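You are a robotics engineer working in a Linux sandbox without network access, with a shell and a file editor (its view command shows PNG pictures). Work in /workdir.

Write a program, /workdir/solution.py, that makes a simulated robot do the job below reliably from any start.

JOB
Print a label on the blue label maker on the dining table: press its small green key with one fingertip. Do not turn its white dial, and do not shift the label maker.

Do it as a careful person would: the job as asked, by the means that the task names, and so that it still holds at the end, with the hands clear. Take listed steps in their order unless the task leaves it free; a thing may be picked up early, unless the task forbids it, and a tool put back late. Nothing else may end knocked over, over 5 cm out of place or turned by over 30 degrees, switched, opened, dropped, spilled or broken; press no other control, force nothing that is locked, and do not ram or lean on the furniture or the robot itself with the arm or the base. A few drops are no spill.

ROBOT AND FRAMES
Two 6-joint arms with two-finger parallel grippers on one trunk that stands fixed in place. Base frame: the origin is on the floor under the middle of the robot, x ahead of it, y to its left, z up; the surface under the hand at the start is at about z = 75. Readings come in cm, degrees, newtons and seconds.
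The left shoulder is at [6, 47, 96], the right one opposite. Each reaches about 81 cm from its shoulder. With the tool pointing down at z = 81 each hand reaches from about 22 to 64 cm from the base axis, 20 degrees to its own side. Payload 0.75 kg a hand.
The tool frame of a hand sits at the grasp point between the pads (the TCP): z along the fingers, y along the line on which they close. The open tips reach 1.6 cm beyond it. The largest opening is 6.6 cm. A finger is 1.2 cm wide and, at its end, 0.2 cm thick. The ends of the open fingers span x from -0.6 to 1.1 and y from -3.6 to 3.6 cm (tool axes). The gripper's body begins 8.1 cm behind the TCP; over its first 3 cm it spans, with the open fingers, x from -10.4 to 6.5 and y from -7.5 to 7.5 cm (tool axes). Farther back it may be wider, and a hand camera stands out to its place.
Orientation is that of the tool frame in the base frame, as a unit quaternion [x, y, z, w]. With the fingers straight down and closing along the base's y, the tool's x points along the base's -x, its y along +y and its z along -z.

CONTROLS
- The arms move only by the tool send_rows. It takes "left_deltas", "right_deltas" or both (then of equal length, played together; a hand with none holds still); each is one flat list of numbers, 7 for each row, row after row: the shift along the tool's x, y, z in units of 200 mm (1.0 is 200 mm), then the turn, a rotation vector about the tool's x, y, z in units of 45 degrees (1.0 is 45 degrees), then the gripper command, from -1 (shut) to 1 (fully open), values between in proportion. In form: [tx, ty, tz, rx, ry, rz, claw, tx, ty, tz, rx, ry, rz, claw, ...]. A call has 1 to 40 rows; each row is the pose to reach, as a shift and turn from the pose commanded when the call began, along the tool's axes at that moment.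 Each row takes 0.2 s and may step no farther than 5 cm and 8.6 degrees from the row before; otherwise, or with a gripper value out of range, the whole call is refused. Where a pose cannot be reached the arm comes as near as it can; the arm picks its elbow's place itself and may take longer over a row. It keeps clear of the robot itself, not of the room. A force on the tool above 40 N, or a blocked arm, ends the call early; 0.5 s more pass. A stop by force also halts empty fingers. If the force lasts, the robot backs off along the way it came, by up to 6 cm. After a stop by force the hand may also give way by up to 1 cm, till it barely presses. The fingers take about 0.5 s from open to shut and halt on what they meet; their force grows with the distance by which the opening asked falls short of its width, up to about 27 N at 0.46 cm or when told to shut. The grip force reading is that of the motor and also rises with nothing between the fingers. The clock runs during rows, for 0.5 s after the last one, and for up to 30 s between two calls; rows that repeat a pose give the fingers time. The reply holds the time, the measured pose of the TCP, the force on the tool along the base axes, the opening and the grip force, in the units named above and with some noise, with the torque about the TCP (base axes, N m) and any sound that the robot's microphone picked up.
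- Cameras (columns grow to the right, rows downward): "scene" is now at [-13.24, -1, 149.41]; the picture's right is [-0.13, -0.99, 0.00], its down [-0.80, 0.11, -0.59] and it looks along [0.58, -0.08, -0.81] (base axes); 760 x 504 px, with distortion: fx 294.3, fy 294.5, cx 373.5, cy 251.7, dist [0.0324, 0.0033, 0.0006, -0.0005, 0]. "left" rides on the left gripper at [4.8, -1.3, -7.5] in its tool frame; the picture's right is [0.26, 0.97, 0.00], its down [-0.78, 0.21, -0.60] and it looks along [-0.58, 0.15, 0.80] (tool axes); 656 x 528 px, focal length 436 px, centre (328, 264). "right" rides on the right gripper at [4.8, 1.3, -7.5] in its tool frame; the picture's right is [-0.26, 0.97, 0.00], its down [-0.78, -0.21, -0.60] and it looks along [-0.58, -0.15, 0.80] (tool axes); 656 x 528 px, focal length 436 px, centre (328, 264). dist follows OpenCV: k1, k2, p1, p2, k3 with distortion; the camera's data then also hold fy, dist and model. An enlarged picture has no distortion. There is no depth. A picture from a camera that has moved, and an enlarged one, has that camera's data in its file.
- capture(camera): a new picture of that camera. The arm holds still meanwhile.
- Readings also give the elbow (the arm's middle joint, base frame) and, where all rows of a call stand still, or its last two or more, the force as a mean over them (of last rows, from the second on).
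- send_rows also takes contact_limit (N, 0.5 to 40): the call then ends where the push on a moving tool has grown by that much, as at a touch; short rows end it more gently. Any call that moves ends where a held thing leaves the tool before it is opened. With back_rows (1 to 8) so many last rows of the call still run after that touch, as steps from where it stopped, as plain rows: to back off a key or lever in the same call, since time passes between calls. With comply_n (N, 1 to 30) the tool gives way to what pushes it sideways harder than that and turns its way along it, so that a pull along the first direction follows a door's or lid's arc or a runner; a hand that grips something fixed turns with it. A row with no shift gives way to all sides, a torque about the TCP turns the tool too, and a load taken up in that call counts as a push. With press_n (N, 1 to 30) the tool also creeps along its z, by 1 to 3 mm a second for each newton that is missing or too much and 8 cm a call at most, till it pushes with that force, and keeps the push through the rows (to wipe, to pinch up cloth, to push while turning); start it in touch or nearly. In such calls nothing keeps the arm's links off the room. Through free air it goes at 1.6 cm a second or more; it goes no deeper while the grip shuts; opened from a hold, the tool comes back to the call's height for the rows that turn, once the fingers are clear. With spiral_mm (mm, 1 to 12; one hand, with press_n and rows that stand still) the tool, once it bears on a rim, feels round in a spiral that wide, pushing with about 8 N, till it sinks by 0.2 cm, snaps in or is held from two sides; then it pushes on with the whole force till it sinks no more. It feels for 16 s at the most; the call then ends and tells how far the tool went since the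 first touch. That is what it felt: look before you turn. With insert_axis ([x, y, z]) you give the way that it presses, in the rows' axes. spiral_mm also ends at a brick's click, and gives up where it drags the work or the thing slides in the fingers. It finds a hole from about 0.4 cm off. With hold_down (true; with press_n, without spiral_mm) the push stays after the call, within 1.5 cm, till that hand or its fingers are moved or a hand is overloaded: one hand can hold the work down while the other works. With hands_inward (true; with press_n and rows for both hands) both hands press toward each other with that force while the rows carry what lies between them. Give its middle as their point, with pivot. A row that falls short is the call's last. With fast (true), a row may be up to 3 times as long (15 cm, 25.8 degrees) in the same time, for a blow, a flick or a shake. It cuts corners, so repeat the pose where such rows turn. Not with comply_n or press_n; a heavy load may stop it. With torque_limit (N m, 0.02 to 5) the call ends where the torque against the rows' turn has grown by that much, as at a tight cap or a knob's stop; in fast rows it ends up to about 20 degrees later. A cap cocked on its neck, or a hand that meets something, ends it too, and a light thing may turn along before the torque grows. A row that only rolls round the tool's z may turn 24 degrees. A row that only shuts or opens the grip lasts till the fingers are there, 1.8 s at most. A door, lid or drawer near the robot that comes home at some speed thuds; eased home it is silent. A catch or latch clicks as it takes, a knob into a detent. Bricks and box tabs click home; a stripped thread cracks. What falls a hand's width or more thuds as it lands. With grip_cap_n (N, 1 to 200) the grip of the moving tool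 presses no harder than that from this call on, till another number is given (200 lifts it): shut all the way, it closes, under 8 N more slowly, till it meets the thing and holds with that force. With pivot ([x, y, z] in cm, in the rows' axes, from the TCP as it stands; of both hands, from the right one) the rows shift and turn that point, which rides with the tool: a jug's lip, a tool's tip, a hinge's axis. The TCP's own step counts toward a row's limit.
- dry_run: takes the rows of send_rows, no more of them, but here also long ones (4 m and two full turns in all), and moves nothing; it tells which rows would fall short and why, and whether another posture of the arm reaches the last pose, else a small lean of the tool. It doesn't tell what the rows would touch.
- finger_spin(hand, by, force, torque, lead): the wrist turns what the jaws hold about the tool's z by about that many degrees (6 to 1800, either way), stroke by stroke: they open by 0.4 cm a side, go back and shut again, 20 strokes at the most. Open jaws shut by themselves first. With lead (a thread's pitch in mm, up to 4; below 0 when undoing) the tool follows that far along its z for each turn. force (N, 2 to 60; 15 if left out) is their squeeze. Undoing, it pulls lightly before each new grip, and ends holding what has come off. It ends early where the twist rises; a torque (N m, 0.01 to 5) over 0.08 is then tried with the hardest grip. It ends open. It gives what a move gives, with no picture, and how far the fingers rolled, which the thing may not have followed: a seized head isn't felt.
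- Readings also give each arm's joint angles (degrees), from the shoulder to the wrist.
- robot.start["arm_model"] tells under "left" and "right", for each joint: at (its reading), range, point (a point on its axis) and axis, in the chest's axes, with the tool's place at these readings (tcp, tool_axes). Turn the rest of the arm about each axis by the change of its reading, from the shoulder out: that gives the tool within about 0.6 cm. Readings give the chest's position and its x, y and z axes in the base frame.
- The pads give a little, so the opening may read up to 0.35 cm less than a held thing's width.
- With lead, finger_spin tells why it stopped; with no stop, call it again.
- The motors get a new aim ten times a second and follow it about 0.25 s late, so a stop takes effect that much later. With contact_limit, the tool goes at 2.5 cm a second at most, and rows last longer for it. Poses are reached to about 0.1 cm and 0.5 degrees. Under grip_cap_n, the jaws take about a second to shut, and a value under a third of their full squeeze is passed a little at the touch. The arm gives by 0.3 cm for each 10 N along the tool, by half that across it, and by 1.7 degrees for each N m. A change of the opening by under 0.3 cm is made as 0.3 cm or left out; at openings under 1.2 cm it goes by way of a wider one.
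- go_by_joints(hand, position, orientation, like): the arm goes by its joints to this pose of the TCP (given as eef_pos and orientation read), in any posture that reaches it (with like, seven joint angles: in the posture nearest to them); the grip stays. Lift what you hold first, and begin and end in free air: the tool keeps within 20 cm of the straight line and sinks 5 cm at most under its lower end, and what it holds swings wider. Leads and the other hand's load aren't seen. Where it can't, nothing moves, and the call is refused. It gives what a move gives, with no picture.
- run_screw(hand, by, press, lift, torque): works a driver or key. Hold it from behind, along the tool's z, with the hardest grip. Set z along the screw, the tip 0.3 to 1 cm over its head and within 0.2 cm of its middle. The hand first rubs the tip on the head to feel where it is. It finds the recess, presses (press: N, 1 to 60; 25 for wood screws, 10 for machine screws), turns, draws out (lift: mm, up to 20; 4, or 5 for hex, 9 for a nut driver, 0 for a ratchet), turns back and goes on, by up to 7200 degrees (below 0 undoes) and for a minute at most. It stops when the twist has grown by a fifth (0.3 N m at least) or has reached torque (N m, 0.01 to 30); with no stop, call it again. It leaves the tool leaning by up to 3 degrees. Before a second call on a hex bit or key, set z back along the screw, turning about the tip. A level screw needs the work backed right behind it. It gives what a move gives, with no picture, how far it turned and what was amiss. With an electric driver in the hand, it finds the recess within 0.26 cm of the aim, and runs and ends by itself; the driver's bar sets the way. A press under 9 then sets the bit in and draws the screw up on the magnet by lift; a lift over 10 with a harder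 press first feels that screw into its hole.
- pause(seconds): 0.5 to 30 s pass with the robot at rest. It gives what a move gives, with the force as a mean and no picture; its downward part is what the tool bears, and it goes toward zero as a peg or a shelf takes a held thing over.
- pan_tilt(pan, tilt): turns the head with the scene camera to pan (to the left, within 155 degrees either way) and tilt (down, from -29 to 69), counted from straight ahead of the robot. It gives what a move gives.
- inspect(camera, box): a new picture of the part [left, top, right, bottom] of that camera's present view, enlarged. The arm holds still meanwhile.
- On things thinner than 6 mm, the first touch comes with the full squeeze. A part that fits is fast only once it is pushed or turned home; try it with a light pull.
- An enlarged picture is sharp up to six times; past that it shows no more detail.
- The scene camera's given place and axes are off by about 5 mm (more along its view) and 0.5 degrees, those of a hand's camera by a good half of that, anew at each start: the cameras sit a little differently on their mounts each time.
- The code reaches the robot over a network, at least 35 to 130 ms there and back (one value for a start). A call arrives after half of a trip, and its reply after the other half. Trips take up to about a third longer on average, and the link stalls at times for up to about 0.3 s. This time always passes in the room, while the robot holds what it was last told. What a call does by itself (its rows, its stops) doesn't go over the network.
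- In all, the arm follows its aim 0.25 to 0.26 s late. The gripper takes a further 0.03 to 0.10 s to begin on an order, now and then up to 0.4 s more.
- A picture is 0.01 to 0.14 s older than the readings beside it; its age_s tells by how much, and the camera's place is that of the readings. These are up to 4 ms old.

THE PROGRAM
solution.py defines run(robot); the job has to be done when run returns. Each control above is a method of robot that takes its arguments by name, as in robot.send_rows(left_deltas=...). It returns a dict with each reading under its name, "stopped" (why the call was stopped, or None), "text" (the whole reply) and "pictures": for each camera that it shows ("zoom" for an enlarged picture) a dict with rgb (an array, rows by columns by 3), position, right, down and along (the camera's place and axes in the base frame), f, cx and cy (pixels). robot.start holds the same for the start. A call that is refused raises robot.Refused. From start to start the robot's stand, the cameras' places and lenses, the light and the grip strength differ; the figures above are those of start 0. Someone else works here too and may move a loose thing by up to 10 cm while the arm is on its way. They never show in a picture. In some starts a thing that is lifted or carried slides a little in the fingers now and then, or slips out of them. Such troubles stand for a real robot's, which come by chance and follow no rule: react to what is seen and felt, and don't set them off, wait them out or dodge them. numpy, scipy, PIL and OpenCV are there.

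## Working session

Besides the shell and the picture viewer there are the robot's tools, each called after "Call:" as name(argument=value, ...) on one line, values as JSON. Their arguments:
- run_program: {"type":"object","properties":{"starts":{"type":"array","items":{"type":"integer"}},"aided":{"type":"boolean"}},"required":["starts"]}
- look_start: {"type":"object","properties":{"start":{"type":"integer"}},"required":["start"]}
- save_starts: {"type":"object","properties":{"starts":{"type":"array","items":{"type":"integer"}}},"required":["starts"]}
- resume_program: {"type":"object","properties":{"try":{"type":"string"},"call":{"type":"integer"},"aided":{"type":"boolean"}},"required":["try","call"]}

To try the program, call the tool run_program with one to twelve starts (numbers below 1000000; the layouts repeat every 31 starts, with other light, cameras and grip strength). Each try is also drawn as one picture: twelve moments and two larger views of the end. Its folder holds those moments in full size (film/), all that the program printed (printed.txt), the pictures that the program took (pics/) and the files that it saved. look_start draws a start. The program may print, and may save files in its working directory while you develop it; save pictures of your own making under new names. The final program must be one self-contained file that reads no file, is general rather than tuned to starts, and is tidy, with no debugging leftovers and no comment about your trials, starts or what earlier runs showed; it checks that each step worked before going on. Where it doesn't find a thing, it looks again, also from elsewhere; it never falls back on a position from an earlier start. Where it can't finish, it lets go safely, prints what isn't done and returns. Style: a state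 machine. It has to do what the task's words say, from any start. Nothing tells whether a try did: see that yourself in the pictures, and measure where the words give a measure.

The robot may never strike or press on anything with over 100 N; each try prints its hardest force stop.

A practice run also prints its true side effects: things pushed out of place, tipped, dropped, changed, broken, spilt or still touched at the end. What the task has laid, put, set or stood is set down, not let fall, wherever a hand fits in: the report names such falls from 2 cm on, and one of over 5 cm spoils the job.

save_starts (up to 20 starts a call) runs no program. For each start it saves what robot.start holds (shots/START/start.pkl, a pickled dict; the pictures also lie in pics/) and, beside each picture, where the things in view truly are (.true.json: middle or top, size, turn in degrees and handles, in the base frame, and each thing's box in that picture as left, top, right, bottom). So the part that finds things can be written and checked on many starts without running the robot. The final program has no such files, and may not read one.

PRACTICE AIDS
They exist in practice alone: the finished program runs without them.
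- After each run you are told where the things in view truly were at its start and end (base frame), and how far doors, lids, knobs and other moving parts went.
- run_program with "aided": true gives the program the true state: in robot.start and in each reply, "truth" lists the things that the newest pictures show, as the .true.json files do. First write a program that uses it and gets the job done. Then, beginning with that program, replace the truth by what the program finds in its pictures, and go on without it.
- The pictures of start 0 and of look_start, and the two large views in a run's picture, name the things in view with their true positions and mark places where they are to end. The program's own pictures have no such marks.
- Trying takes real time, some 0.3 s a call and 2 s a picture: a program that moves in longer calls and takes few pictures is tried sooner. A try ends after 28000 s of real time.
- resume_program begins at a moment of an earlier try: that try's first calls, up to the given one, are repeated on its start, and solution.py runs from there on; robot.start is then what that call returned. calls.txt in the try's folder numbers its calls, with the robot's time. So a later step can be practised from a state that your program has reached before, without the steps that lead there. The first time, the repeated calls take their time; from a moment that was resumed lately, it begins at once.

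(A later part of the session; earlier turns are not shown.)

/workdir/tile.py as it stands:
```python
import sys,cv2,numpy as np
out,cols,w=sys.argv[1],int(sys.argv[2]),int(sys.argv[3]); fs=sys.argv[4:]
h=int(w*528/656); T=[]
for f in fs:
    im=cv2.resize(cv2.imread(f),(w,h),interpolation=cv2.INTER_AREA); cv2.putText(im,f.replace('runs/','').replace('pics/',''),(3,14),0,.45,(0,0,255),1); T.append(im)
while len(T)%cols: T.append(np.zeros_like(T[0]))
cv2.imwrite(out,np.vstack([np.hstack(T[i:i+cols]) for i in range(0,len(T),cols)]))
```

Call:
run_program(starts=[0], aided=true)

```text
start 0: the program ran to its end; ended at 71 s after 59 calls; force stops 0; side effects: none; picture: runs/004_start0/film.png
truly, at the start (base frame, cm): label maker print button middle [51.5, 4.5, 79.4], slid to -0.0 (shut 0.0, open 0.3); label word dial middle [56.5, 10.0, 80.3], turned to 0.0 degrees (shut 0.0, open 120.0); label maker middle [53.0, 8.0, 77.0], turned -90.0 degrees; badge press lever middle [68.9, -12.0, 95.2], turned to -0.0 degrees (shut 0.0, open 78.0); badge blank middle [55.0, -25.5, 75.4], turned -90.0 degrees; badge press middle [66.0, -12.0, 79.1], turned -90.0 degrees; rubber stamp middle [55.0, -36.0, 78.1], turned -90.0 degrees; badge blank middle [62.2, -25.5, 75.4], turned -90.0 degrees
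truly, at the end (base frame, cm): label maker print button middle [51.5, 4.5, 79.4], slid to -0.0 (shut 0.0, open 0.3); label word dial middle [56.5, 10.0, 80.3], turned to 0.0 degrees (shut 0.0, open 120.0); label maker middle [53.0, 8.0, 77.0], turned -90.0 degrees; badge press middle [66.0, -12.0, 79.1], turned -90.0 degrees; badge press lever middle [68.9, -12.0, 95.2], turned to -0.0 degrees (shut 0.0, open 78.0); badge blank middle [55.0, -25.5, 75.4], turned -90.0 degrees; badge blank middle [62.2, -25.5, 75.4], turned -90.0 degrees; rubber stamp middle [55.0, -36.0, 78.1], turned -90.0 degrees; badge blank middle [69.4, -25.5, 75.4], turned -90.0 degrees; ink pad middle [55.0, -44.0, 75.7], turned 0.0 degrees; paper offcut middle [77.0, -27.5, 75.4], turned 0.0 degrees; crank lantern switch middle [88.9, -12.0, 78.6], turned to -0.0 degrees (shut 0.0, open 44.0); rechargeable battery middle [57.0, -51.0, 75.7], turned 90.0 degrees
truly, parts that move: label maker print button slides from 0 (shut) to 3 (open) mm: -0 at the start, -0 to -0 on the way, -0 at the end; label word dial turns from 0 (shut) to 120 (open) degrees: 0 at the start, 0 to 0 on the way, 0 at the end; badge press lever turns from 0 (shut) to 78 (open) degrees: -0 at the start, -0 to -0 on the way, -0 at the end; crank lantern switch turns from 0 (shut) to 44 (open) degrees: -0 at the start, -0 to -0 on the way, -0 at the end
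 4.5, 79.4])]
  wait 49.2 tip [-0.38  0.22  5.01] err [-0.38  0.22 -1.99] deg 2.1 [2.0, -3.0, -8.0] None [] [(-0.0, [51.5, 4.5, 79.4])]
  wait 50.3 tip [-0.38  0.22  5.01] err [-0.38  0.22 -1.99] deg 2.1 [2.3, -2.4, -7.3] None [] [(-0.0, [51.5, 4.5, 79.4])]
  wait 51.4 tip [-0.38  0.22  5.01] err [-0.38  0.22 -1.99] deg 2.1 [2.0, -2.5, -7.5] None [] [(-0.0, [51.5, 4.5, 79.4])]
go 53.5 tip [ 0.   -0.31  4.14] err [ 0.   -0.31  1.14] deg 0.8 [2.0, -1.3, 4.7] None [] [(-0.0, [51.5, 4.5, 79.4])]
  wait 54.6 tip [ 0.   -0.31  4.13] err [ 0.   -0.31  1.13] deg 0.8 [2.4, -3.0, 5.5] None [] [(-0.0, [51.5, 4.5, 79.4])]
  wait 55.7 tip [ 0.   -0.31  4.13] err [ 0.   -0.31  1.13] deg 0.8 [2.1, -3.2, 6.0] None [] [(-0.0, [51.5, 4.5, 79.4])]
go 57.1 tip [ 0.03 -0.3   3.06] err [ 0.03 -0.3   1.06] deg 0.7 [-0.2, 0.4, 4.7] None [] [(-0.0, [51.5, 4.5, 79.4])]
  wait 58.1 tip [ 0.03 -0.3   3.06] err [ 0.03 -0.3   1.06] deg 0.7 [-0.5, 0.1, 6.1] None [] [(-0.0, [51.5, 4.5, 79.4])]
  wait 59.2 tip [ 0.03 -0.3   3.06] err [ 0.03 -0.3   1.06] deg 0.7 [0.1, -0.4, 4.9] None [] [(-0.0, [51.5, 4.5, 79.4])]
go 60.6 tip [-0.14 -0.13  2.9 ] err [-0.14 -0.13 -0.1 ] deg 0.3 [4.7, -4.7, -1.4] None [] [(-0.0, [51.5, 4.5, 79.4])]
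  wait 61.7 tip [-0.14 -0.13  2.9 ] err [-0.14 -0.13 -0.1 ] deg 0.3 [3.1, -4.5, -2.3] None [] [(-0.0, [51.5, 4.5, 79.4])]
  wait 62.7 tip [-0.14 -0.13  2.9 ] err [-0.14 -0.13 -0.1 ] deg 0.3 [3.3, -4.6, -1.8] None [] [(-0.0, [51.5, 4.5, 79.4])]
go 65.3 tip [-0.45  0.22  6.07] err [-0.45  0.22 -1.93] deg 2.0 [-1.5, -0.6, -9.3] None [] [(-0.0, [51.5, 4.5, 79.4])]
  wait 66.4 tip [-0.45  0.23  6.07] err [-0.45  0.23 -1.93] deg 2.0 [-1.2, -0.5, -9.3] None [] [(-0.0, [51.5, 4.5, 79.4])]
  wait 67.5 tip [-0.45  0.23  6.07] err [-0.45  0.23 -1.93] deg 2.0 [0.3, -0.7, -9.1] None [] [(-0.0, [51.5, 4.5, 79.4])]
go 68.5 tip [-0.31  0.28  6.15] err [-0.31  0.28  4.15] deg 1.8 [3.8, -0.8, 0.3] stopped in row 2 (left hand): the force on the tool changed by as much as was asked; the commanded pose now lies on the row's line, as far along as the tool got ["stopped in row 2 (left hand): the force on the tool changed by as much as was asked; the commanded pose now lies on the row's line, as far along as the tool got"] [(-0.0, [51.5, 4.5, 79.4])]
  wait 69.5 tip [-0.31  0.28  6.15] err [-0.31  0.28  4.15] deg 1.8 [2.0, 0.1, 0.6] None [] [(-0.0, [51.5, 4.5, 79.4])]
  wait 70.6 tip [-0.31  0.28  6.15] err [-0.31  0.28  4.15] deg 1.8 [2.3, -1.5, 1.5] None [] [(-0.0, [51.5, 4.5, 79.4])]
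```

```bash
cd /workdir; cut -c1-250 $(ls -d runs/* | tail -1)/printed.txt | sed 's/\[(-0.0, \[51.5, 4.5, 79.4\])\]//'
```

```text
go 1.8 tip [-22.2  -26.85  18.71] err [-0.09  0.27 -0.25] deg 0.7 [10.5, 9.6, 2.4] None [] 
go 4.0 tip [-5.5   9.94 12.83] err [-0.07  0.22  0.43] deg 0.6 [-16.0, 15.3, -4.2] None [] 
  wait 5.1 tip [-5.47  9.89 12.79] err [-0.04  0.17  0.39] deg 0.5 [-15.5, 15.6, -4.4] None [] 
  wait 6.1 tip [-5.47  9.89 12.79] err [-0.04  0.17  0.39] deg 0.5 [-15.7, 15.0, -4.5] None [] 
tilt 22
go 7.6 tip [0.04 0.26 8.35] err [0.04 0.26 0.35] deg 0.5 [-15.0, 15.9, -0.1] None [] 
  wait 8.7 tip [0.12 0.15 8.23] err [0.12 0.15 0.23] deg 0.4 [-14.7, 16.3, -0.1] None [] 
  wait 9.8 tip [0.13 0.15 8.23] err [0.13 0.15 0.23] deg 0.4 [-15.7, 16.3, -0.3] None [] 
  wait 10.8 tip [0.13 0.15 8.23] err [0.13 0.15 0.23] deg 0.4 [-14.6, 16.8, -0.3] None [] 
go 11.8 tip [ 0.41 -0.17  4.01] err [ 0.41 -0.17  1.01] deg 0.4 [2.5, -1.4, 4.4] None [] 
  wait 12.9 tip [ 0.41 -0.15  3.9 ] err [ 0.41 -0.15  0.9 ] deg 0.4 [3.1, -2.4, 5.5] None [] 
  wait 13.9 tip [ 0.41 -0.15  3.9 ] err [ 0.41 -0.15  0.9 ] deg 0.4 [2.5, -1.6, 5.6] None [] 
  wait 15.0 tip [ 0.4  -0.15  3.9 ] err [ 0.4  -0.15  0.9 ] deg 0.4 [2.8, -1.6, 5.2] None [] 
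go 16.0 tip [-0.09  0.4   4.57] err [-0.09  0.4  -2.43] deg 2.4 [0.9, 1.3, -8.4] None [] 
  wait 17.1 tip [-0.1   0.41  4.59] err [-0.1   0.41 -2.41] deg 2.4 [0.3, -0.2, -7.9] None [] 
  wait 18.1 tip [-0.1   0.41  4.59] err [-0.1   0.41 -2.41] deg 2.4 [0.3, -0.1, -7.9] None [] 
  wait 19.2 tip [-0.1   0.41  4.59] err [-0.1   0.41 -2.41] deg 2.4 [1.3, 0.4, -8.3] None [] 
go 21.4 tip [ 0.24 -0.09  3.69] err [ 0.24 -0.09  0.69] deg 0.4 [4.3, -2.5, 5.0] None [] 
  wait 22.5 tip [ 0.23 -0.08  3.65] err [ 0.23 -0.08  0.65] deg 0.4 [3.8, -3.4, 4.7] None [] 
  wait 23.6 tip [ 0.23 -0.08  3.65] err [ 0.23 -0.08  0.65] deg 0.4 [3.0, -3.2, 5.4] None [] 
go 24.9 tip [ 0.29 -0.16  2.79] err [ 0.29 -0.16  0.79] deg 0.4 [3.4, -2.2, 5.2] None [] 
  wait 26.0 tip [ 0.29 -0.17  2.79] err [ 0.29 -0.17  0.79] deg 0.5 [2.7, -2.7, 5.5] None [] 
  wait 27.1 tip [ 0.29 -0.17  2.78] err [ 0.29 -0.17  0.78] deg 0.5 [3.4, -2.8, 4.8] None [] 
go 28.5 tip [0.07 0.04 2.66] err [ 0.07  0.04 -0.34] deg 0.4 [-3.5, 5.5, -1.1] None [] 
  wait 29.5 tip [0.06 0.04 2.66] err [ 0.06  0.04 -0.34] deg 0.4 [-4.0, 5.7, -0.8] None [] 
  wait 30.6 tip [0.06 0.04 2.66] err [ 0.06  0.04 -0.34] deg 0.4 [-4.8, 5.1, -2.2] None [] 
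go 33.2 tip [-0.24  0.34  5.6 ] err [-0.24  0.34 -2.4 ] deg 2.3 [1.3, -1.5, -8.2] None [] 
  wait 34.3 tip [-0.23  0.29  5.7 ] err [-0.23  0.29 -2.3 ] deg 2.3 [0.1, 0.9, -9.2] None [] 
  wait 35.4 tip [-0.23  0.29  5.7 ] err [-0.23  0.29 -2.3 ] deg 2.3 [-1.8, 0.6, -8.9] None [] 
go 36.4 tip [-0.14  0.3   5.74] err [-0.14  0.3   3.74] deg 2.0 [-0.3, 0.1, -0.2] stopped in row 2 (left hand): the force on the tool changed by as much as was asked; the commanded pose now lies on the row's line, as far along as the tool got ["stopp
  wait 37.5 tip [-0.14  0.3   5.74] err [-0.14  0.3   3.74] deg 2.0 [3.4, -2.7, -0.1] None [] 
  wait 38.5 tip [-0.14  0.3   5.74] err [-0.14  0.3   3.74] deg 2.0 [2.5, -2.8, 0.1] None [] 
tilt 35
go 39.7 tip [-0.07  0.14  6.44] err [-0.07  0.14 -1.56] deg 2.0 [15.8, -15.4, -3.5] None [] 
  wait 40.8 tip [-0.08  0.13  6.45] err [-0.08  0.13 -1.55] deg 1.8 [16.0, -16.1, -3.5] None [] 
  wait 41.9 tip [-0.08  0.13  6.45] err [-0.08  0.13 -1.55] deg 1.8 [16.7, -14.9, -4.7] None [] 
  wait 42.9 tip [-0.08  0.13  6.45] err [-0.08  0.13 -1.55] deg 1.8 [16.0, -16.4, -3.5] None [] 
go 43.9 tip [ 0.06 -0.2   4.18] err [ 0.06 -0.2   1.18] deg 0.7 [3.6, -2.1, 4.9] None [] 
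  wait 45.0 tip [ 0.08 -0.2   4.11] err [ 0.08 -0.2   1.11] deg 0.7 [3.1, -1.9, 5.2] None [] 
  wait 46.1 tip [ 0.08 -0.2   4.1 ] err [ 0.08 -0.2   1.1 ] deg 0.7 [2.3, -2.4, 4.4] None [] 
  wait 47.1 tip [ 0.08 -0.2   4.1 ] err [ 0.08 -0.2   1.1 ] deg 0.7 [2.4, -2.1, 5.7] None [] 
go 48.1 tip [-0.37  0.21  5.  ] err [-0.37  0.21 -2.  ] deg 2.1 [-0.5, -0.4, -7.4] None [] 
  wait 49.2 tip [-0.38  0.22  5.01] err [-0.38  0.22 -1.99] deg 2.1 [2.0, -3.0, -8.0] None [] 
  wait 50.3 tip [-0.38  0.22  5.01] err [-0.38  0.22 -1.99] deg 2.1 [2.3, -2.4, -7.3] None [] 
  wait 51.4 tip [-0.38  0.22  5.01] err [-0.38  0.22 -1.99] deg 2.1 [2.0, -2.5, -7.5] None [] 
go 53.5 tip [ 0.   -0.31  4.14] err [ 0.   -0.31  1.14] deg 0.8 [2.0, -1.3, 4.7] None [] 
  wait 54.6 tip [ 0.   -0.31  4.13] err [ 0.   -0.31  1.13] deg 0.8 [2.4, -3.0, 5.5] None [] 
  wait 55.7 tip [ 0.   -0.31  4.13] err [ 0.   -0.31  1.13] deg 0.8 [2.1, -3.2, 6.0] None [] 
go 57.1 tip [ 0.03 -0.3   3.06] err [ 0.03 -0.3   1.06] deg 0.7 [-0.2, 0.4, 4.7] None [] 
  wait 58.1 tip [ 0.03 -0.3   3.06] err [ 0.03 -0.3   1.06] deg 0.7 [-0.5, 0.1, 6.1] None [] 
  wait 59.2 tip [ 0.03 -0.3   3.06] err [ 0.03 -0.3   1.06] deg 0.7 [0.1, -0.4, 4.9] None [] 
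go 60.6 tip [-0.14 -0.13  2.9 ] err [-0.14 -0.13 -0.1 ] deg 0.3 [4.7, -4.7, -1.4] None [] 
  wait 61.7 tip [-0.14 -0.13  2.9 ] err [-0.14 -0.13 -0.1 ] deg 0.3 [3.1, -4.5, -2.3] None [] 
  wait 62.7 tip [-0.14 -0.13  2.9 ] err [-0.14 -0.13 -0.1 ] deg 0.3 [3.3, -4.6, -1.8] None [] 
go 65.3 tip [-0.45  0.22  6.07] err [-0.45  0.22 -1.93] deg 2.0 [-1.5, -0.6, -9.3] None [] 
  wait 66.4 tip [-0.45  0.23  6.07] err [-0.45  0.23 -1.93] deg 2.0 [-1.2, -0.5, -9.3] None [] 
  wait 67.5 tip [-0.45  0.23  6.07] err [-0.45  0.23 -1.93] deg 2.0 [0.3, -0.7, -9.1] None [] 
go 68.5 tip [-0.31  0.28  6.15] err [-0.31  0.28  4.15] deg 1.8 [3.8, -0.8, 0.3] stopped in row 2 (left hand): the force on the tool changed by as much as was asked; the commanded pose now lies on the row's line, as far along as the tool got ["stoppe
  wait 69.5 tip [-0.31  0.28  6.15] err [-0.31  0.28  4.15] deg 1.8 [2.0, 0.1, 0.6] None [] 
  wait 70.6 tip [-0.31  0.28  6.15] err [-0.31  0.28  4.15] deg 1.8 [2.3, -1.5, 1.5] None [] 
```

```bash
cd /workdir; cat > camchk.py <<'E'
import pickle,numpy as np,cv2
from scipy.spatial.transform import Rotation as Rot
np.set_printoptions(precision=2,suppress=True,linewidth=200)
for h in ('left','right'):
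  A=[];tiles=[]
  for s in range(40):
    d=pickle.load(open(f'shots/{s}/start.pkl','rb')); P=d['pictures'][h]
    R=Rot.from_quat(d[h+'_orientation']); p=np.array(d[h+'_eef_pos'])
    c=R.inv().apply(P['position']-p); al=R.inv().apply(P['along'])
    g=P['rgb'].max(2); g=cv2.GaussianBlur(g,(0,0),1)
    m=(g<80).astype(np.uint8); m=cv2.morphologyEx(m,cv2.MORPH_OPEN,np.ones((3,3)))
    out=[]
    for sy in (-1,1):
        def pr(t):
            v=p+R.apply(t)-P['position']; return np.array([P['cx']+P['f']*v@P['right']/(v@P['along']),P['cy']+P['f']*v@P['down']/(v@P['along'])])
        q=pr([0.6,sy*3.3,1.6]); dirv=np.array([-sy*0.45,-0.9])
        ys,xs=np.nonzero(m); pts=np.c_[xs,ys]; pts=pts[np.linalg.norm(pts-q,axis=1)<45]
        e=pts[np.argmax(pts@dirv)] if len(pts) else q*np.nan
        out+=list(e-q)
        if s<10:
            im=P['rgb'].copy(); x,y=int(q[0]),int(q[1]); t=cv2.resize(im[y-45:y+50,x-47:x+48],None,fx=2,fy=2,interpolation=cv2.INTER_CUBIC)
            for tt in ([0.6,sy*3.3,1.6],[-0.6,sy*3.3,1.6],[0.6,sy*3.5,1.6]):
                k=(pr(tt)-[x-47,y-45])*2; cv2.circle(t,(int(k[0]),int(k[1])),2,(0,255,0),-1)
            tiles.append(t)
    A.append(out)
    if s<6: print(h,s,c,al,P['f'],P['rgb'].shape,d[h+'_finger_gap'],np.array(out))
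  A=np.array(A); print(h,np.nanmean(A,0),np.nanstd(A,0),np.nanmin(A,0),np.nanmax(A,0)); print(np.corrcoef(A.T))
  cv2.imwrite(f'f_{h}.png',np.vstack([np.hstack(tiles[0::2]),np.hstack(tiles[1::2])])[...,::-1])
cv2.imwrite('t.png',np.vstack([cv2.imread('f_left.png'),cv2.imread('f_right.png')]))
E
python camchk.py
```

```text
left 0 [ 4.82 -1.34 -7.58] [-0.58  0.15  0.8 ] 435.8 (528, 656, 3) 6.6 [-24.58 -13.18   7.86  -1.51]
left 1 [ 4.86 -1.32 -7.6 ] [-0.57  0.15  0.8 ] 435.8 (528, 656, 3) 6.6 [ -7.52 -10.44  -1.1   -5.83]
left 2 [ 4.88 -1.3  -7.61] [-0.58  0.15  0.8 ] 435.8 (528, 656, 3) 6.6 [-13.63 -16.58   5.91  -9.7 ]
left 3 [ 4.86 -1.3  -7.57] [-0.58  0.15  0.8 ] 435.8 (528, 656, 3) 6.59 [ -8.55 -12.05  15.11  -3.95]
left 4 [ 4.83 -1.28 -7.6 ] [-0.58  0.15  0.8 ] 435.8 (528, 656, 3) 6.6 [-4.12 -6.29 -5.57 -4.46]
left 5 [ 4.86 -1.32 -7.6 ] [-0.58  0.15  0.8 ] 435.8 (528, 656, 3) 6.59 [-3.46 -8.17  7.71 -1.28]
left [-5.61 -9.04  3.04 -4.75] [9.5  9.78 8.44 7.72] [-27.05 -27.19 -13.32 -19.39] [14.49 21.79 21.45 20.27]
[[ 1.    0.33  0.1   0.13]
 [ 0.33  1.   -0.47  0.94]
 [ 0.1  -0.47  1.   -0.29]
 [ 0.13  0.94 -0.29  1.  ]]
right 0 [ 4.68  1.15 -7.44] [-0.58 -0.15  0.8 ] 435.8 (528, 656, 3) 6.6 [-25.42  -0.22  27.06   1.05]
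right 1 [ 4.69  1.16 -7.41] [-0.57 -0.15  0.8 ] 435.8 (528, 656, 3) 6.6 [-21.31  -3.83  -7.27  -8.13]
right 2 [ 4.68  1.16 -7.49] [-0.58 -0.15  0.8 ] 435.8 (528, 656, 3) 6.6 [-9.14 -4.88 -6.56 -8.61]
right 3 [ 4.65  1.18 -7.46] [-0.58 -0.15  0.8 ] 435.8 (528, 656, 3) 6.59 [-12.91   1.94   1.62  -0.74]
right 4 [ 4.7   1.19 -7.45] [-0.58 -0.15  0.8 ] 435.8 (528, 656, 3) 6.6 [-1.04 14.47 -7.59 15.21]
right 5 [ 4.65  1.16 -7.46] [-0.58 -0.15  0.8 ] 435.8 (528, 656, 3) 6.59 [11.51  7.65 18.99  5.76]
right [-7.66  0.19  1.44 -1.82] [ 9.41  7.32 12.92  9.56] [-25.93 -14.88 -21.63 -22.35] [13.02 14.47 39.68 17.39]
[[1.   0.14 0.27 0.21]
 [0.14 1.   0.12 0.93]
 [0.27 0.12 1.   0.15]
 [0.21 0.93 0.15 1.  ]]
```

View /workdir/t.png

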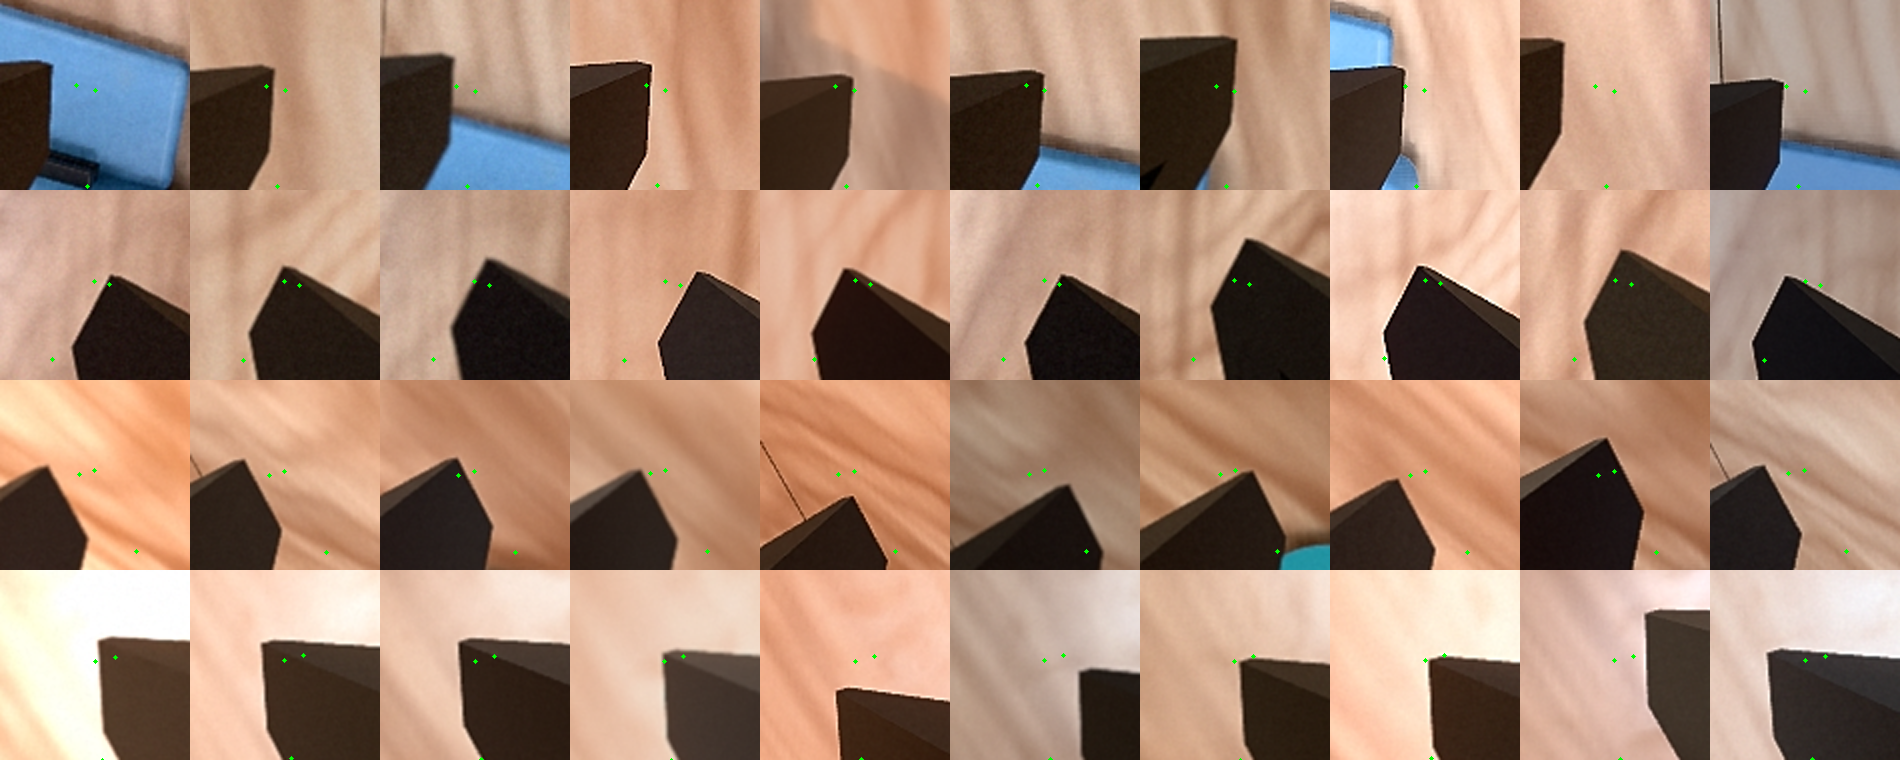

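```bash
cd /workdir; cat > solution.py <<'E'
"""Print one label: press the label maker's green key with a single fingertip.

The head camera finds the key and a hand camera places it exactly. One finger of
the open gripper presses it, while the other hangs beside the machine. Lengths
are in cm, angles in degrees and forces in N, in the base frame unless noted.
"""
from dataclasses import dataclass

import cv2
import numpy as np
from scipy.spatial.transform import Rotation

UP = np.array([0.0, 0.0, 1.0])
HANDS = ("left", "right")
TABLE_Z = 75.0

# The label maker.
KEY_WIDTH = 2.0
KEY_HALF_HEIGHT = 0.35
KEY_Z_GUESS = TABLE_Z + 4.4     # only a first guess: the height is triangulated
TRAY_BELOW_KEY = 3.8
LABEL_MIN_AREA = 3.0

# The arms.
FINGER_CORNER = (0.65, 3.35, 1.6)   # tool frame: the tip's lowest corner when the tool leans out
REACH_USED = 0.93                   # share of the stretched arm's length
LEAN_LEAST, LEAN_MOST = 18, 46
PARK_RADIUS, PARK_HEIGHT = 32.0, 26.0
VIEW_RANGE = 28.0

# The press.
STATIONS = ((4.8, 2.5), (3.2, 0.0), (1.9, 0.0))  # tip's height over the key, setback along the tool
PRESS_STEP = 0.2
PRESS_FORCES = (10.0, 18.0, 27.0)   # the most that each try may push
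HEAD_VIEWS = ((0, 48), (25, 45), (-25, 45), (0, 32), (55, 45), (-55, 45))
MAX_STATES = 60


class Trouble(Exception):
    """A step did not work; the arm backs off and the key is sought again."""


def unit(vector):
    return vector / np.linalg.norm(vector)


def clamp_length(vector, most):
    return vector * min(1.0, most / max(np.linalg.norm(vector), 1e-9))


# ------------------------------------------------------------------ seeing

class View:
    """A picture with its camera's geometry and its colour masks."""

    def __init__(self, picture):
        self.origin = np.array(picture["position"], float)
        self.axes = np.array([picture[name] for name in ("right", "down", "along")], float)
        self.matrix = np.array([[picture["f"], 0, picture["cx"]],
                                [0, picture.get("fy", picture["f"]), picture["cy"]],
                                [0, 0, 1]], float)
        self.dist = np.array(picture.get("dist", np.zeros(5)), float)
        rgb = cv2.GaussianBlur(np.asarray(picture["rgb"], np.float32) / 255, (0, 0), 0.7)
        hue, self.saturation, self.value = cv2.split(cv2.cvtColor(rgb, cv2.COLOR_RGB2HSV))
        coloured = (self.saturation > 0.16) & (self.value > 0.16)
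        self.green = coloured & (hue > 80) & (hue < 168)
        self.blue = coloured & (hue >= 175) & (hue < 240)

    def rays(self, pixels):
        pixels = np.asarray(pixels, float).reshape(-1, 1, 2)
        flat = cv2.undistortPoints(pixels, self.matrix, self.dist).reshape(-1, 2)
        rays = np.c_[flat, np.ones(len(flat))] @ self.axes
        return rays / np.linalg.norm(rays, axis=1, keepdims=True)

    def on_level(self, pixels, z):
        """Where the pixels' rays meet the level z; far away if they never do."""
        rays = self.rays(pixels)
        return self.origin + rays * ((z - self.origin[2]) / np.minimum(rays[:, 2:], -1e-3))

    def project(self, points):
        local = (np.reshape(points, (-1, 3)) - self.origin) @ self.axes.T
        pixels, _ = cv2.projectPoints(local, np.zeros(3), np.zeros(3), self.matrix, self.dist)
        return pixels.reshape(-1, 2)

    def from_above(self, mask, centre, half_width, cell):
        """The mask resampled on a level square grid round centre."""
        steps = np.arange(-half_width, half_width, cell)
        x, y = np.meshgrid(steps, steps)
        points = centre + np.stack([x, y, np.zeros_like(x)], axis=-1)
        lookup = self.project(points).reshape(*x.shape, 2).astype(np.float32)
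        return cv2.remap(mask.astype(np.uint8), lookup, None, cv2.INTER_NEAREST)


@dataclass
class Sighting:
    view: View
    ray: np.ndarray     # from the camera to the middle of the key
    key: np.ndarray     # where that ray meets the level that was assumed
    body: np.ndarray    # the middle of the blue case


def outline_middle(outline):
    moments = cv2.moments(outline)
    return np.array([moments["m10"], moments["m01"]]) / moments["m00"]


def filled(shape, outline, scale=1.0):
    middle = outline_middle(outline)
    mask = np.zeros(shape, np.uint8)
    cv2.fillConvexPoly(mask, np.round(middle + (outline - middle) * scale).astype(np.int32), 1)
    return mask > 0


def find_key(view, level):
    """The green spot of a key's size that stands on a blue case, or None."""
    shape = view.green.shape
    _, blue_parts = cv2.connectedComponents(view.blue.astype(np.uint8))
    outlines, _ = cv2.findContours(view.green.astype(np.uint8), cv2.RETR_EXTERNAL,
                                   cv2.CHAIN_APPROX_SIMPLE)
    best, best_misfit = None, 0.45
    for outline in map(cv2.convexHull, outlines):
        corners = outline.reshape(-1, 2)
        cut_off = corners.min() < 1 or (corners.max(axis=0) > np.array(shape[::-1]) - 2).any()
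        if cut_off or cv2.contourArea(outline) < 6:
            continue
        pixel = outline_middle(outline)
        key = view.on_level(pixel, level)[0]
        pixel_size = np.linalg.norm(key - view.origin) / view.matrix[0, 0]
        footprint = view.on_level(corners, level)[:, :2].astype(np.float32)
        width = min(cv2.minAreaRect(footprint)[1]) + pixel_size
        misfit = abs(np.log(width / KEY_WIDTH))
        if misfit > best_misfit or np.linalg.norm(key[:2]) > 110:
            continue
        ring = filled(shape, outline, 1.9) & ~filled(shape, outline, 1.3)
        if not ring.any() or view.blue[ring].mean() < 0.65:
            continue
        case = blue_parts == np.bincount(blue_parts[ring & view.blue]).argmax()
        case_outline = cv2.convexHull(cv2.findNonZero(case.astype(np.uint8)))
        case_footprint = view.on_level(case_outline, level - 1.5)[:, :2].astype(np.float32)
        if not 20 < cv2.contourArea(case_footprint) < 500:
            continue
        body = np.append(outline_middle(case_footprint), level - 1.5)
        best, best_misfit = Sighting(view, view.rays(pixel)[0], key, body), misfit
    return best


def find_finger_corner(view, expected, outward):
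    """The pixel of a dark fingertip's corner near the expected one, or None."""
    half = 55
    corner = np.round(expected).astype(int) - half
    if corner.min() < 0:
        return None
    window = view.value[corner[1]:corner[1] + 2 * half, corner[0]:corner[0] + 2 * half]
    _, dark = cv2.threshold((window * 255).astype(np.uint8), 0, 1,
                            cv2.THRESH_BINARY_INV + cv2.THRESH_OTSU)
    dark = cv2.morphologyEx(dark, cv2.MORPH_OPEN, np.ones((3, 3), np.uint8))
    outlines, _ = cv2.findContours(dark, cv2.RETR_EXTERNAL, cv2.CHAIN_APPROX_NONE)
    if not outlines:
        return None
    points = max(outlines, key=cv2.contourArea).reshape(-1, 2)
    tip = points[np.argmax(points @ outward)]
    return corner + tip if np.abs(tip - half).max() < half - 5 else None


def nearest_point(origins, rays, weights):
    """The point closest to some lines, and its distance from each."""
    across = [np.eye(3) - np.outer(ray, ray) for ray in rays]
    point = np.linalg.solve(sum(w * a for w, a in zip(weights, across)),
                            sum(w * a @ o for w, a, o in zip(weights, across, origins)))
    return point, np.array([np.linalg.norm(a @ (point - o)) for a, o in zip(across, origins)])


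def mount_error(view, position, rotation):
    """How far a hand camera sits from its given place (tool frame), by the two fingertips."""
    corners, rays = [], []
    for side in (-1, 1):
        corner = position + rotation.apply(np.multiply(FINGER_CORNER, (1, side, 1)))
        expected, beyond = view.project([corner, corner + rotation.apply([0.2, -0.1 * side, 0.1])])
        pixel = find_finger_corner(view, expected, beyond - expected)
        if pixel is None:
            return None
        corners.append(corner)
        rays.append(view.rays(pixel)[0])
    origin, misses = nearest_point(corners, rays, (1, 1))
    error = rotation.inv().apply(origin - view.origin)
    return error if misses.max() < 0.15 and np.linalg.norm(error) < 1.4 else None


def new_white_area(before, after):
    """The area of the machine that was blue in one sighting and is white in the next."""
    cell = 0.1
    saturation = np.median(after.view.saturation[after.view.blue])
    value = np.median(after.view.value[after.view.blue])
    white = (after.view.saturation < 0.5 * saturation) & (after.view.value > 0.7 * value)
    was_blue = before.view.from_above(before.view.blue, before.key - TRAY_BELOW_KEY * UP, 15, cell)
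    is_white = after.view.from_above(white, after.key - TRAY_BELOW_KEY * UP, 15, cell)
    is_white = cv2.morphologyEx(is_white, cv2.MORPH_CLOSE, np.ones((5, 5), np.uint8))
    patch = cv2.morphologyEx(was_blue & is_white, cv2.MORPH_OPEN, np.ones((9, 9), np.uint8))
    return patch.sum() * cell ** 2


# ------------------------------------------------------------------ moving

class Arm:
    """One arm with its open gripper and its camera.

    Joint friction leaves the tool short of its aim, so every move is worked out
    from the measured pose, and the next one makes up for what is left.
    """

    def __init__(self, robot, name):
        self.robot, self.name = robot, name
        self.read(robot.start)
        model = robot.start["arm_model"][name]
        shoulder, elbow, wrist = (np.array(model["point"][joint]) for joint in (1, 3, 5))
        self.shoulder = (np.array(robot.start["chest position"])
                         + shoulder @ np.array(robot.start["chest axes"]))
        self.length = np.linalg.norm(elbow - shoulder) + np.linalg.norm(wrist - elbow)
        self.hand_length = np.linalg.norm(np.array(model["tcp"]) - wrist)
        camera = View(robot.start["pictures"][name])
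        between_fingers = camera.origin + VIEW_RANGE * unit(camera.axes[2] - 0.15 * camera.axes[1])
        self.view_point = self.rotation.inv().apply(between_fingers - self.position)
        self.mount_errors = []

    def read(self, reply):
        self.position = np.array(reply[self.name + "_eef_pos"], float)
        self.rotation = Rotation.from_quat(reply[self.name + "_orientation"])
        self.push = reply[self.name + "_force"][2]
        self.clicked = any(line.startswith("heard") and "click" in line
                           for line in reply["text"].splitlines())

    def at(self, tool_point):
        return self.position + self.rotation.apply(tool_point)

    def distance(self, point):
        return np.linalg.norm((point - self.shoulder)[:2])

    def facing(self, point, lean):
        """The tool pointing down, and leaning out from the shoulder towards the point."""
        x, y, _ = point - self.shoulder
        return Rotation.from_euler("ZY", [np.degrees(np.arctan2(y, x)), 180 - lean], degrees=True)

    def upright_as_possible(self, tool_point, target, least_lean):
        """The least lean that brings a point of the tool to the target, or None."""
        for lean in range(least_lean, LEAN_MOST + 1):
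            rotation = self.facing(target, lean)
            wrist = target - rotation.apply(tool_point + self.hand_length * UP)
            stretch = np.linalg.norm(wrist - self.shoulder) / self.length
            if stretch < REACH_USED or (lean == LEAN_MOST and stretch < 0.99):
                return rotation
        return None

    def move(self, position, rotation, step=3.5):
        shift = self.rotation.inv().apply(position - self.position)
        turn = (self.rotation.inv() * rotation).as_rotvec(degrees=True)
        count = int(np.ceil(1.5 * max(np.linalg.norm(shift) / step, np.linalg.norm(turn) / 7, 0.1)))
        time = np.linspace(0, 1, min(count, 40) + 1)[1:]
        rows = [float(number) for share in time ** 2 * (3 - 2 * time)
                for number in (*(share * shift / 20), *(share * turn / 45), 1.0)]
        reply = self.robot.send_rows(**{self.name + "_deltas": rows})
        self.read(reply)
        if reply["stopped"]:
            raise Trouble(f"the {self.name} arm was stopped: {reply['stopped']}")

    def shift(self, offset):
        self.move(self.position + offset, self.rotation, step=1.0)

    def travel(self, position, rotation):
        for _ in range(3):
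            self.move(position, rotation)
            if np.linalg.norm(self.position - position) < 3.0:
                return
        raise Trouble(f"the {self.name} arm does not get to {np.round(position)}")

    def swing_up(self, angle):
        """Lift by the shoulder alone, so that no other joint drags the fingertip first."""
        axis = unit(np.cross(self.position - self.shoulder, UP))
        swing = Rotation.from_rotvec(angle * axis, degrees=True)
        self.move(self.shoulder + swing.apply(self.position - self.shoulder), swing * self.rotation)

    def rise_clear(self):
        for _ in range(3):
            if self.position[2] < TABLE_Z + 11:
                self.swing_up(8)

    def park(self):
        self.rise_clear()
        outward = unit((self.position - self.shoulder) * (1, 1, 0))
        place = self.shoulder + PARK_RADIUS * outward
        place[2] = TABLE_Z + PARK_HEIGHT
        if np.linalg.norm(place - self.position) > 3.0:
            self.travel(place, self.facing(place, 0))

    def look(self):
        """A picture of the hand camera, with the camera's place put right."""
        view = View(self.robot.capture(camera=self.name)["pictures"][self.name])
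        error = mount_error(view, self.position, self.rotation)
        if error is not None:
            self.mount_errors.append(error)
        if self.mount_errors:
            view.origin += self.rotation.apply(np.median(self.mount_errors, axis=0))
        return view


# ------------------------------------------------------------------ the job

class Job:
    """The state machine: each state is a method that returns the next one, or None."""

    def __init__(self, robot):
        self.robot = robot
        self.arms = [Arm(robot, name) for name in HANDS]
        self.arm = None
        self.seen = None        # the newest overall sighting of the machine
        self.unprinted = None   # the sighting taken just before the last press
        self.key_top = None
        self.fingertip = None   # tool frame
        self.presses = 0
        self.unchecked_press = False
        self.printed = False
        self.problem = "it took too many attempts"

    def run(self):
        state = self.survey
        for _ in range(MAX_STATES):
            try:
                state = state()
            except (Trouble, self.robot.Refused) as trouble:
                print(f"{state.__name__}: {trouble}")
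                self.problem = str(trouble)
                state = self.search
            if state is None:
                break
        self.withdraw()
        print("Done: the label is printed." if self.printed
              else f"Not done: no printed label was seen; {self.problem}.")

    def give_up(self, problem):
        self.problem = problem
        return None

    def survey(self):
        self.seen = find_key(View(self.robot.start["pictures"]["scene"]), KEY_Z_GUESS)
        return self.stage if self.seen else self.search

    def search(self):
        """Take the hands out of the way and look from several places."""
        for arm in self.arms:
            arm.park()
        for view in self.search_views():
            self.seen = find_key(view, KEY_Z_GUESS)
            if self.seen:
                return self.stage
        return self.give_up("the label maker's green key was not found")

    def search_views(self):
        for pan, tilt in HEAD_VIEWS:
            self.robot.pan_tilt(pan=pan, tilt=tilt)
            picture = self.robot.capture(camera="scene")["pictures"]["scene"]
            yield View(picture)
            height, width = picture["rgb"].shape[:2]
            middle = [width // 4, height // 4, 3 * width // 4, 3 * height // 4]
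            yield View(self.robot.inspect(camera="scene", box=middle)["pictures"]["zoom"])
        for arm in self.arms:
            yield arm.look()

    def stage(self):
        """Bring the nearer hand to where its camera sees the whole machine."""
        key, body = self.seen.key, self.seen.body
        self.arm = min(self.arms, key=lambda arm: arm.distance(key) - 4.0 * (arm is self.arm))
        rotation = self.arm.upright_as_possible(self.arm.view_point, body, 0)
        if rotation is None:
            return self.give_up("the label maker is out of reach")
        for arm in self.arms:
            if arm is not self.arm:
                arm.park()
        self.arm.rise_clear()
        self.arm.travel(body - rotation.apply(self.arm.view_point), rotation)
        return self.examine

    def examine(self):
        """Make sure that the machine is still there, and well in view."""
        expected = self.seen.body
        self.seen = find_key(self.arm.look(), KEY_Z_GUESS)
        if self.seen is None:
            raise Trouble("the hand camera does not see the key")
        if np.linalg.norm(self.seen.body - expected) > 2.5:
            print("The label maker is not where it was seen before; following it.")
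            return self.stage
        return self.verify if self.unchecked_press else self.align

    def align(self):
        """Come down over the key in stages, placing it better with each picture."""
        arm, sightings, key = self.arm, [self.seen], self.seen.key
        towards_case = arm.facing(key, 0).apply([0, 1, 0]) @ (self.seen.body - key)
        self.fingertip = np.multiply(FINGER_CORNER, (1, np.copysign(1, towards_case), 1))
        rotation = arm.upright_as_possible(self.fingertip, key + 2 * UP, LEAN_LEAST)
        if rotation is None:
            return self.give_up("the key is out of reach")
        for height, setback in STATIONS:
            target = key + (KEY_HALF_HEIGHT + height) * UP - setback * rotation.apply(UP)
            if len(sightings) == 1:
                arm.travel(target - rotation.apply(self.fingertip), rotation)
            else:
                arm.shift(target - arm.at(self.fingertip))
            sighting = find_key(arm.look(), key[2])
            if sighting is None:
                raise Trouble("the key is no longer under the hand")
            sightings.append(sighting)
            origins = [each.view.origin for each in sightings]
            better, misses = nearest_point(origins, [each.ray for each in sightings],
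                                           [np.linalg.norm(key - o) ** -2 for o in origins])
            print(f"Key at {np.round(better, 2)}, rays agree within {misses.max():.2f} cm.")
            if misses.max() > 0.4 or np.linalg.norm(better - key) > 2.0:
                raise Trouble("the key has moved")
            key = better
        self.key_top = key + KEY_HALF_HEIGHT * UP
        return self.settle

    def settle(self):
        """Centre the fingertip just over the key and check that the key is still there."""
        arm = self.arm
        for height in (1.3, 0.9, 0.7, 0.6, 0.55, 0.5):
            arm.shift(self.key_top + height * UP - arm.at(self.fingertip))
            offset = arm.at(self.fingertip) - self.key_top
            if np.linalg.norm(offset[:2]) < 0.2 and offset[2] < 1.0:
                break
        if np.linalg.norm(offset[:2]) > 0.45:
            raise Trouble("the fingertip does not settle over the key")
        view = arm.look()
        if view.from_above(view.green, self.key_top, 0.3 * KEY_WIDTH, 0.05).mean() < 0.4:
            raise Trouble("the key is no longer under the fingertip")
        return self.press

    def press(self):
        """Push straight down in small steps till the key clicks, then lift off."""
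        arm, limit = self.arm, PRESS_FORCES[self.presses]
        self.presses += 1
        self.unprinted, self.unchecked_press = self.seen, True
        free_push, clicked = arm.push, False
        for _ in range(40):
            offset = self.key_top - arm.at(self.fingertip)
            in_free_air = offset[2] < -0.35
            sideways = clamp_length(0.6 * offset * (1, 1, 0), 0.15) if in_free_air else 0.0
            arm.shift(sideways - PRESS_STEP * UP)
            if in_free_air:
                free_push = max(free_push, min(arm.push, free_push + 1.0))
            tip = arm.at(self.fingertip)
            if clicked or arm.push - free_push > limit or tip[2] < self.key_top[2] - 1.2:
                break
            clicked = arm.clicked
        print(f"Pressed at {np.round(tip, 2)} with {arm.push - free_push:.1f} N; "
              f"{'it clicked' if clicked or arm.clicked else 'no click'}.")
        arm.rise_clear()
        return self.stage

    def verify(self):
        """Look for the new label on the tray; press again only if it stays empty."""
        for _ in range(3):
            area = new_white_area(self.unprinted, self.seen)
            shift = np.linalg.norm(self.seen.key - self.unprinted.key)
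            print(f"New white area {area:.1f} cm2; the key is {shift:.2f} cm from where it was.")
            if area > LABEL_MIN_AREA:
                self.printed = True
                return None
            self.arm.read(self.robot.pause(seconds=1.5))
            self.seen = find_key(self.arm.look(), KEY_Z_GUESS)
            if self.seen is None:
                raise Trouble("the hand camera does not see the key")
        self.unchecked_press = False
        if self.presses == len(PRESS_FORCES):
            return self.give_up("pressing the key had no effect")
        return self.align

    def withdraw(self):
        for arm in self.arms:
            try:
                arm.park()
            except (Trouble, self.robot.Refused) as trouble:
                print(f"Not done: drawing the {arm.name} hand back; {trouble}.")


def run(robot):
    Job(robot).run()
E
cat > offl.py <<'E'
import pickle,json,glob,numpy as np,time,solution as S
from scipy.spatial.transform import Rotation as Rot
np.set_printoptions(precision=2,suppress=True,linewidth=200)
E=[];M={'left':[],'right':[]};models=set();t0=time.time()
for s in sorted(int(p.split('/')[1]) for p in glob.glob('shots/*')):
    d=pickle.load(open(f'shots/{s}/start.pkl','rb'))
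    T={t['name']:t for t in json.load(open(f'shots/{s}/pics/000_scene.true.json'))['things']}
    k=np.array(T['label maker print button']['centre']) if 'label maker print button' in T else None
    models|={(c,p.get('model')) for c,p in d['pictures'].items()}
    g=S.find_key(S.View(d['pictures']['scene']),S.KEY_Z_GUESS)
    if g is None or k is None: print(s,'scene',g and g.key,k)
    else:
        E.append(np.r_[g.key-k,g.body-k])
        if np.linalg.norm(g.key-k)>2.5: print(s,'far',g.key-k)
    for h in M:
        v=S.View(d['pictures'][h]); e=S.mount_error(v,np.array(d[h+'_eef_pos']),Rot.from_quat(d[h+'_orientation']))
        if e is None: print(s,h,'no cal')
        else: M[h].append(e); v.origin+=Rot.from_quat(d[h+'_orientation']).apply(e)
        g=S.find_key(v,S.KEY_Z_GUESS)
        if g: print(s,h,'hand',g.key-k,e)
E=np.array(E);print(len(E),E.mean(0),E.std(0),abs(E).max(0),models,time.time()-t0)
for h in M: A=np.array(M[h]);print(h,len(A),A.mean(0),A.std(0),np.linalg.norm(A,axis=1).max())
E
python offl.py
```

```text
0 left no cal
2 left no cal
2 left hand [1.5  1.12 0.  ] None
9 left no cal
9 left hand [0.18 0.49 0.  ] None
23 left hand [ 2.81 -0.59  0.  ] [ 0.05 -0.14 -0.34]
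26 left hand [1.17 0.1  0.  ] [-0.22 -0.26 -0.29]
30 left hand [2.08 0.5  0.  ] [ 0.08 -0.19 -0.51]
33 left no cal
40 [ 0.   -0.02  0.    1.02  3.37 -1.5 ] [0.93 0.53 0.   1.05 0.57 0.  ] [1.83 1.24 0.   3.24 4.7  1.5 ] {('left', None), ('scene', 'radial'), ('right', None)} 1.4489481449127197
left 36 [-0.11  0.04 -0.04] [0.29 0.17 0.35] 0.8011096586327585
right 40 [-0.04  0.1   0.01] [0.24 0.19 0.31] 0.8935589928806685
```

```bash
cd /workdir; cat > camchk2.py <<'E'
import pickle,json,glob,numpy as np,solution as S
from scipy.spatial.transform import Rotation as Rot
np.set_printoptions(precision=1,suppress=True,linewidth=200)
for h in ('left','right'):
  for s in range(0,40):
    d=pickle.load(open(f'shots/{s}/start.pkl','rb'))
    v=S.View(d['pictures'][h]); out=[]
    p,R=np.array(d[h+'_eef_pos']),Rot.from_quat(d[h+'_orientation'])
    e=S.mount_error(v,p,R)
    v2=S.View(d['pictures'][h])
    if e is not None: v2.origin+=R.apply(e)
    for t in json.load(open(f'shots/{s}/pics/000_{h}.true.json'))['things']:
        b=t['box']
        if t['name'] in('badge blank','label maker print button','label word dial') and b[0]>2 and b[2]<653 and b[3]<525:
            c=np.array([b[0]+b[2],b[1]+b[3]])/2
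            out.append(f"{t['name'][-5:]} {c-v.project(t['centre'])[0]}->{c-v2.project(t['centre'])[0]}")
    if out and (h=='left' or s<16): print(h,s,None if e is None else (e*10),*out[:3])
E
python camchk2.py; python tile.py t.png 3 656 shots/23/pics/000_left.png shots/30/pics/000_left.png shots/26/pics/000_left.png
```

```text
Traceback (most recent call last):
  File "/workdir/camchk2.py", line 13, in <module>
    b=t['box']
      ~^^^^^^^
KeyError: 'box'
```

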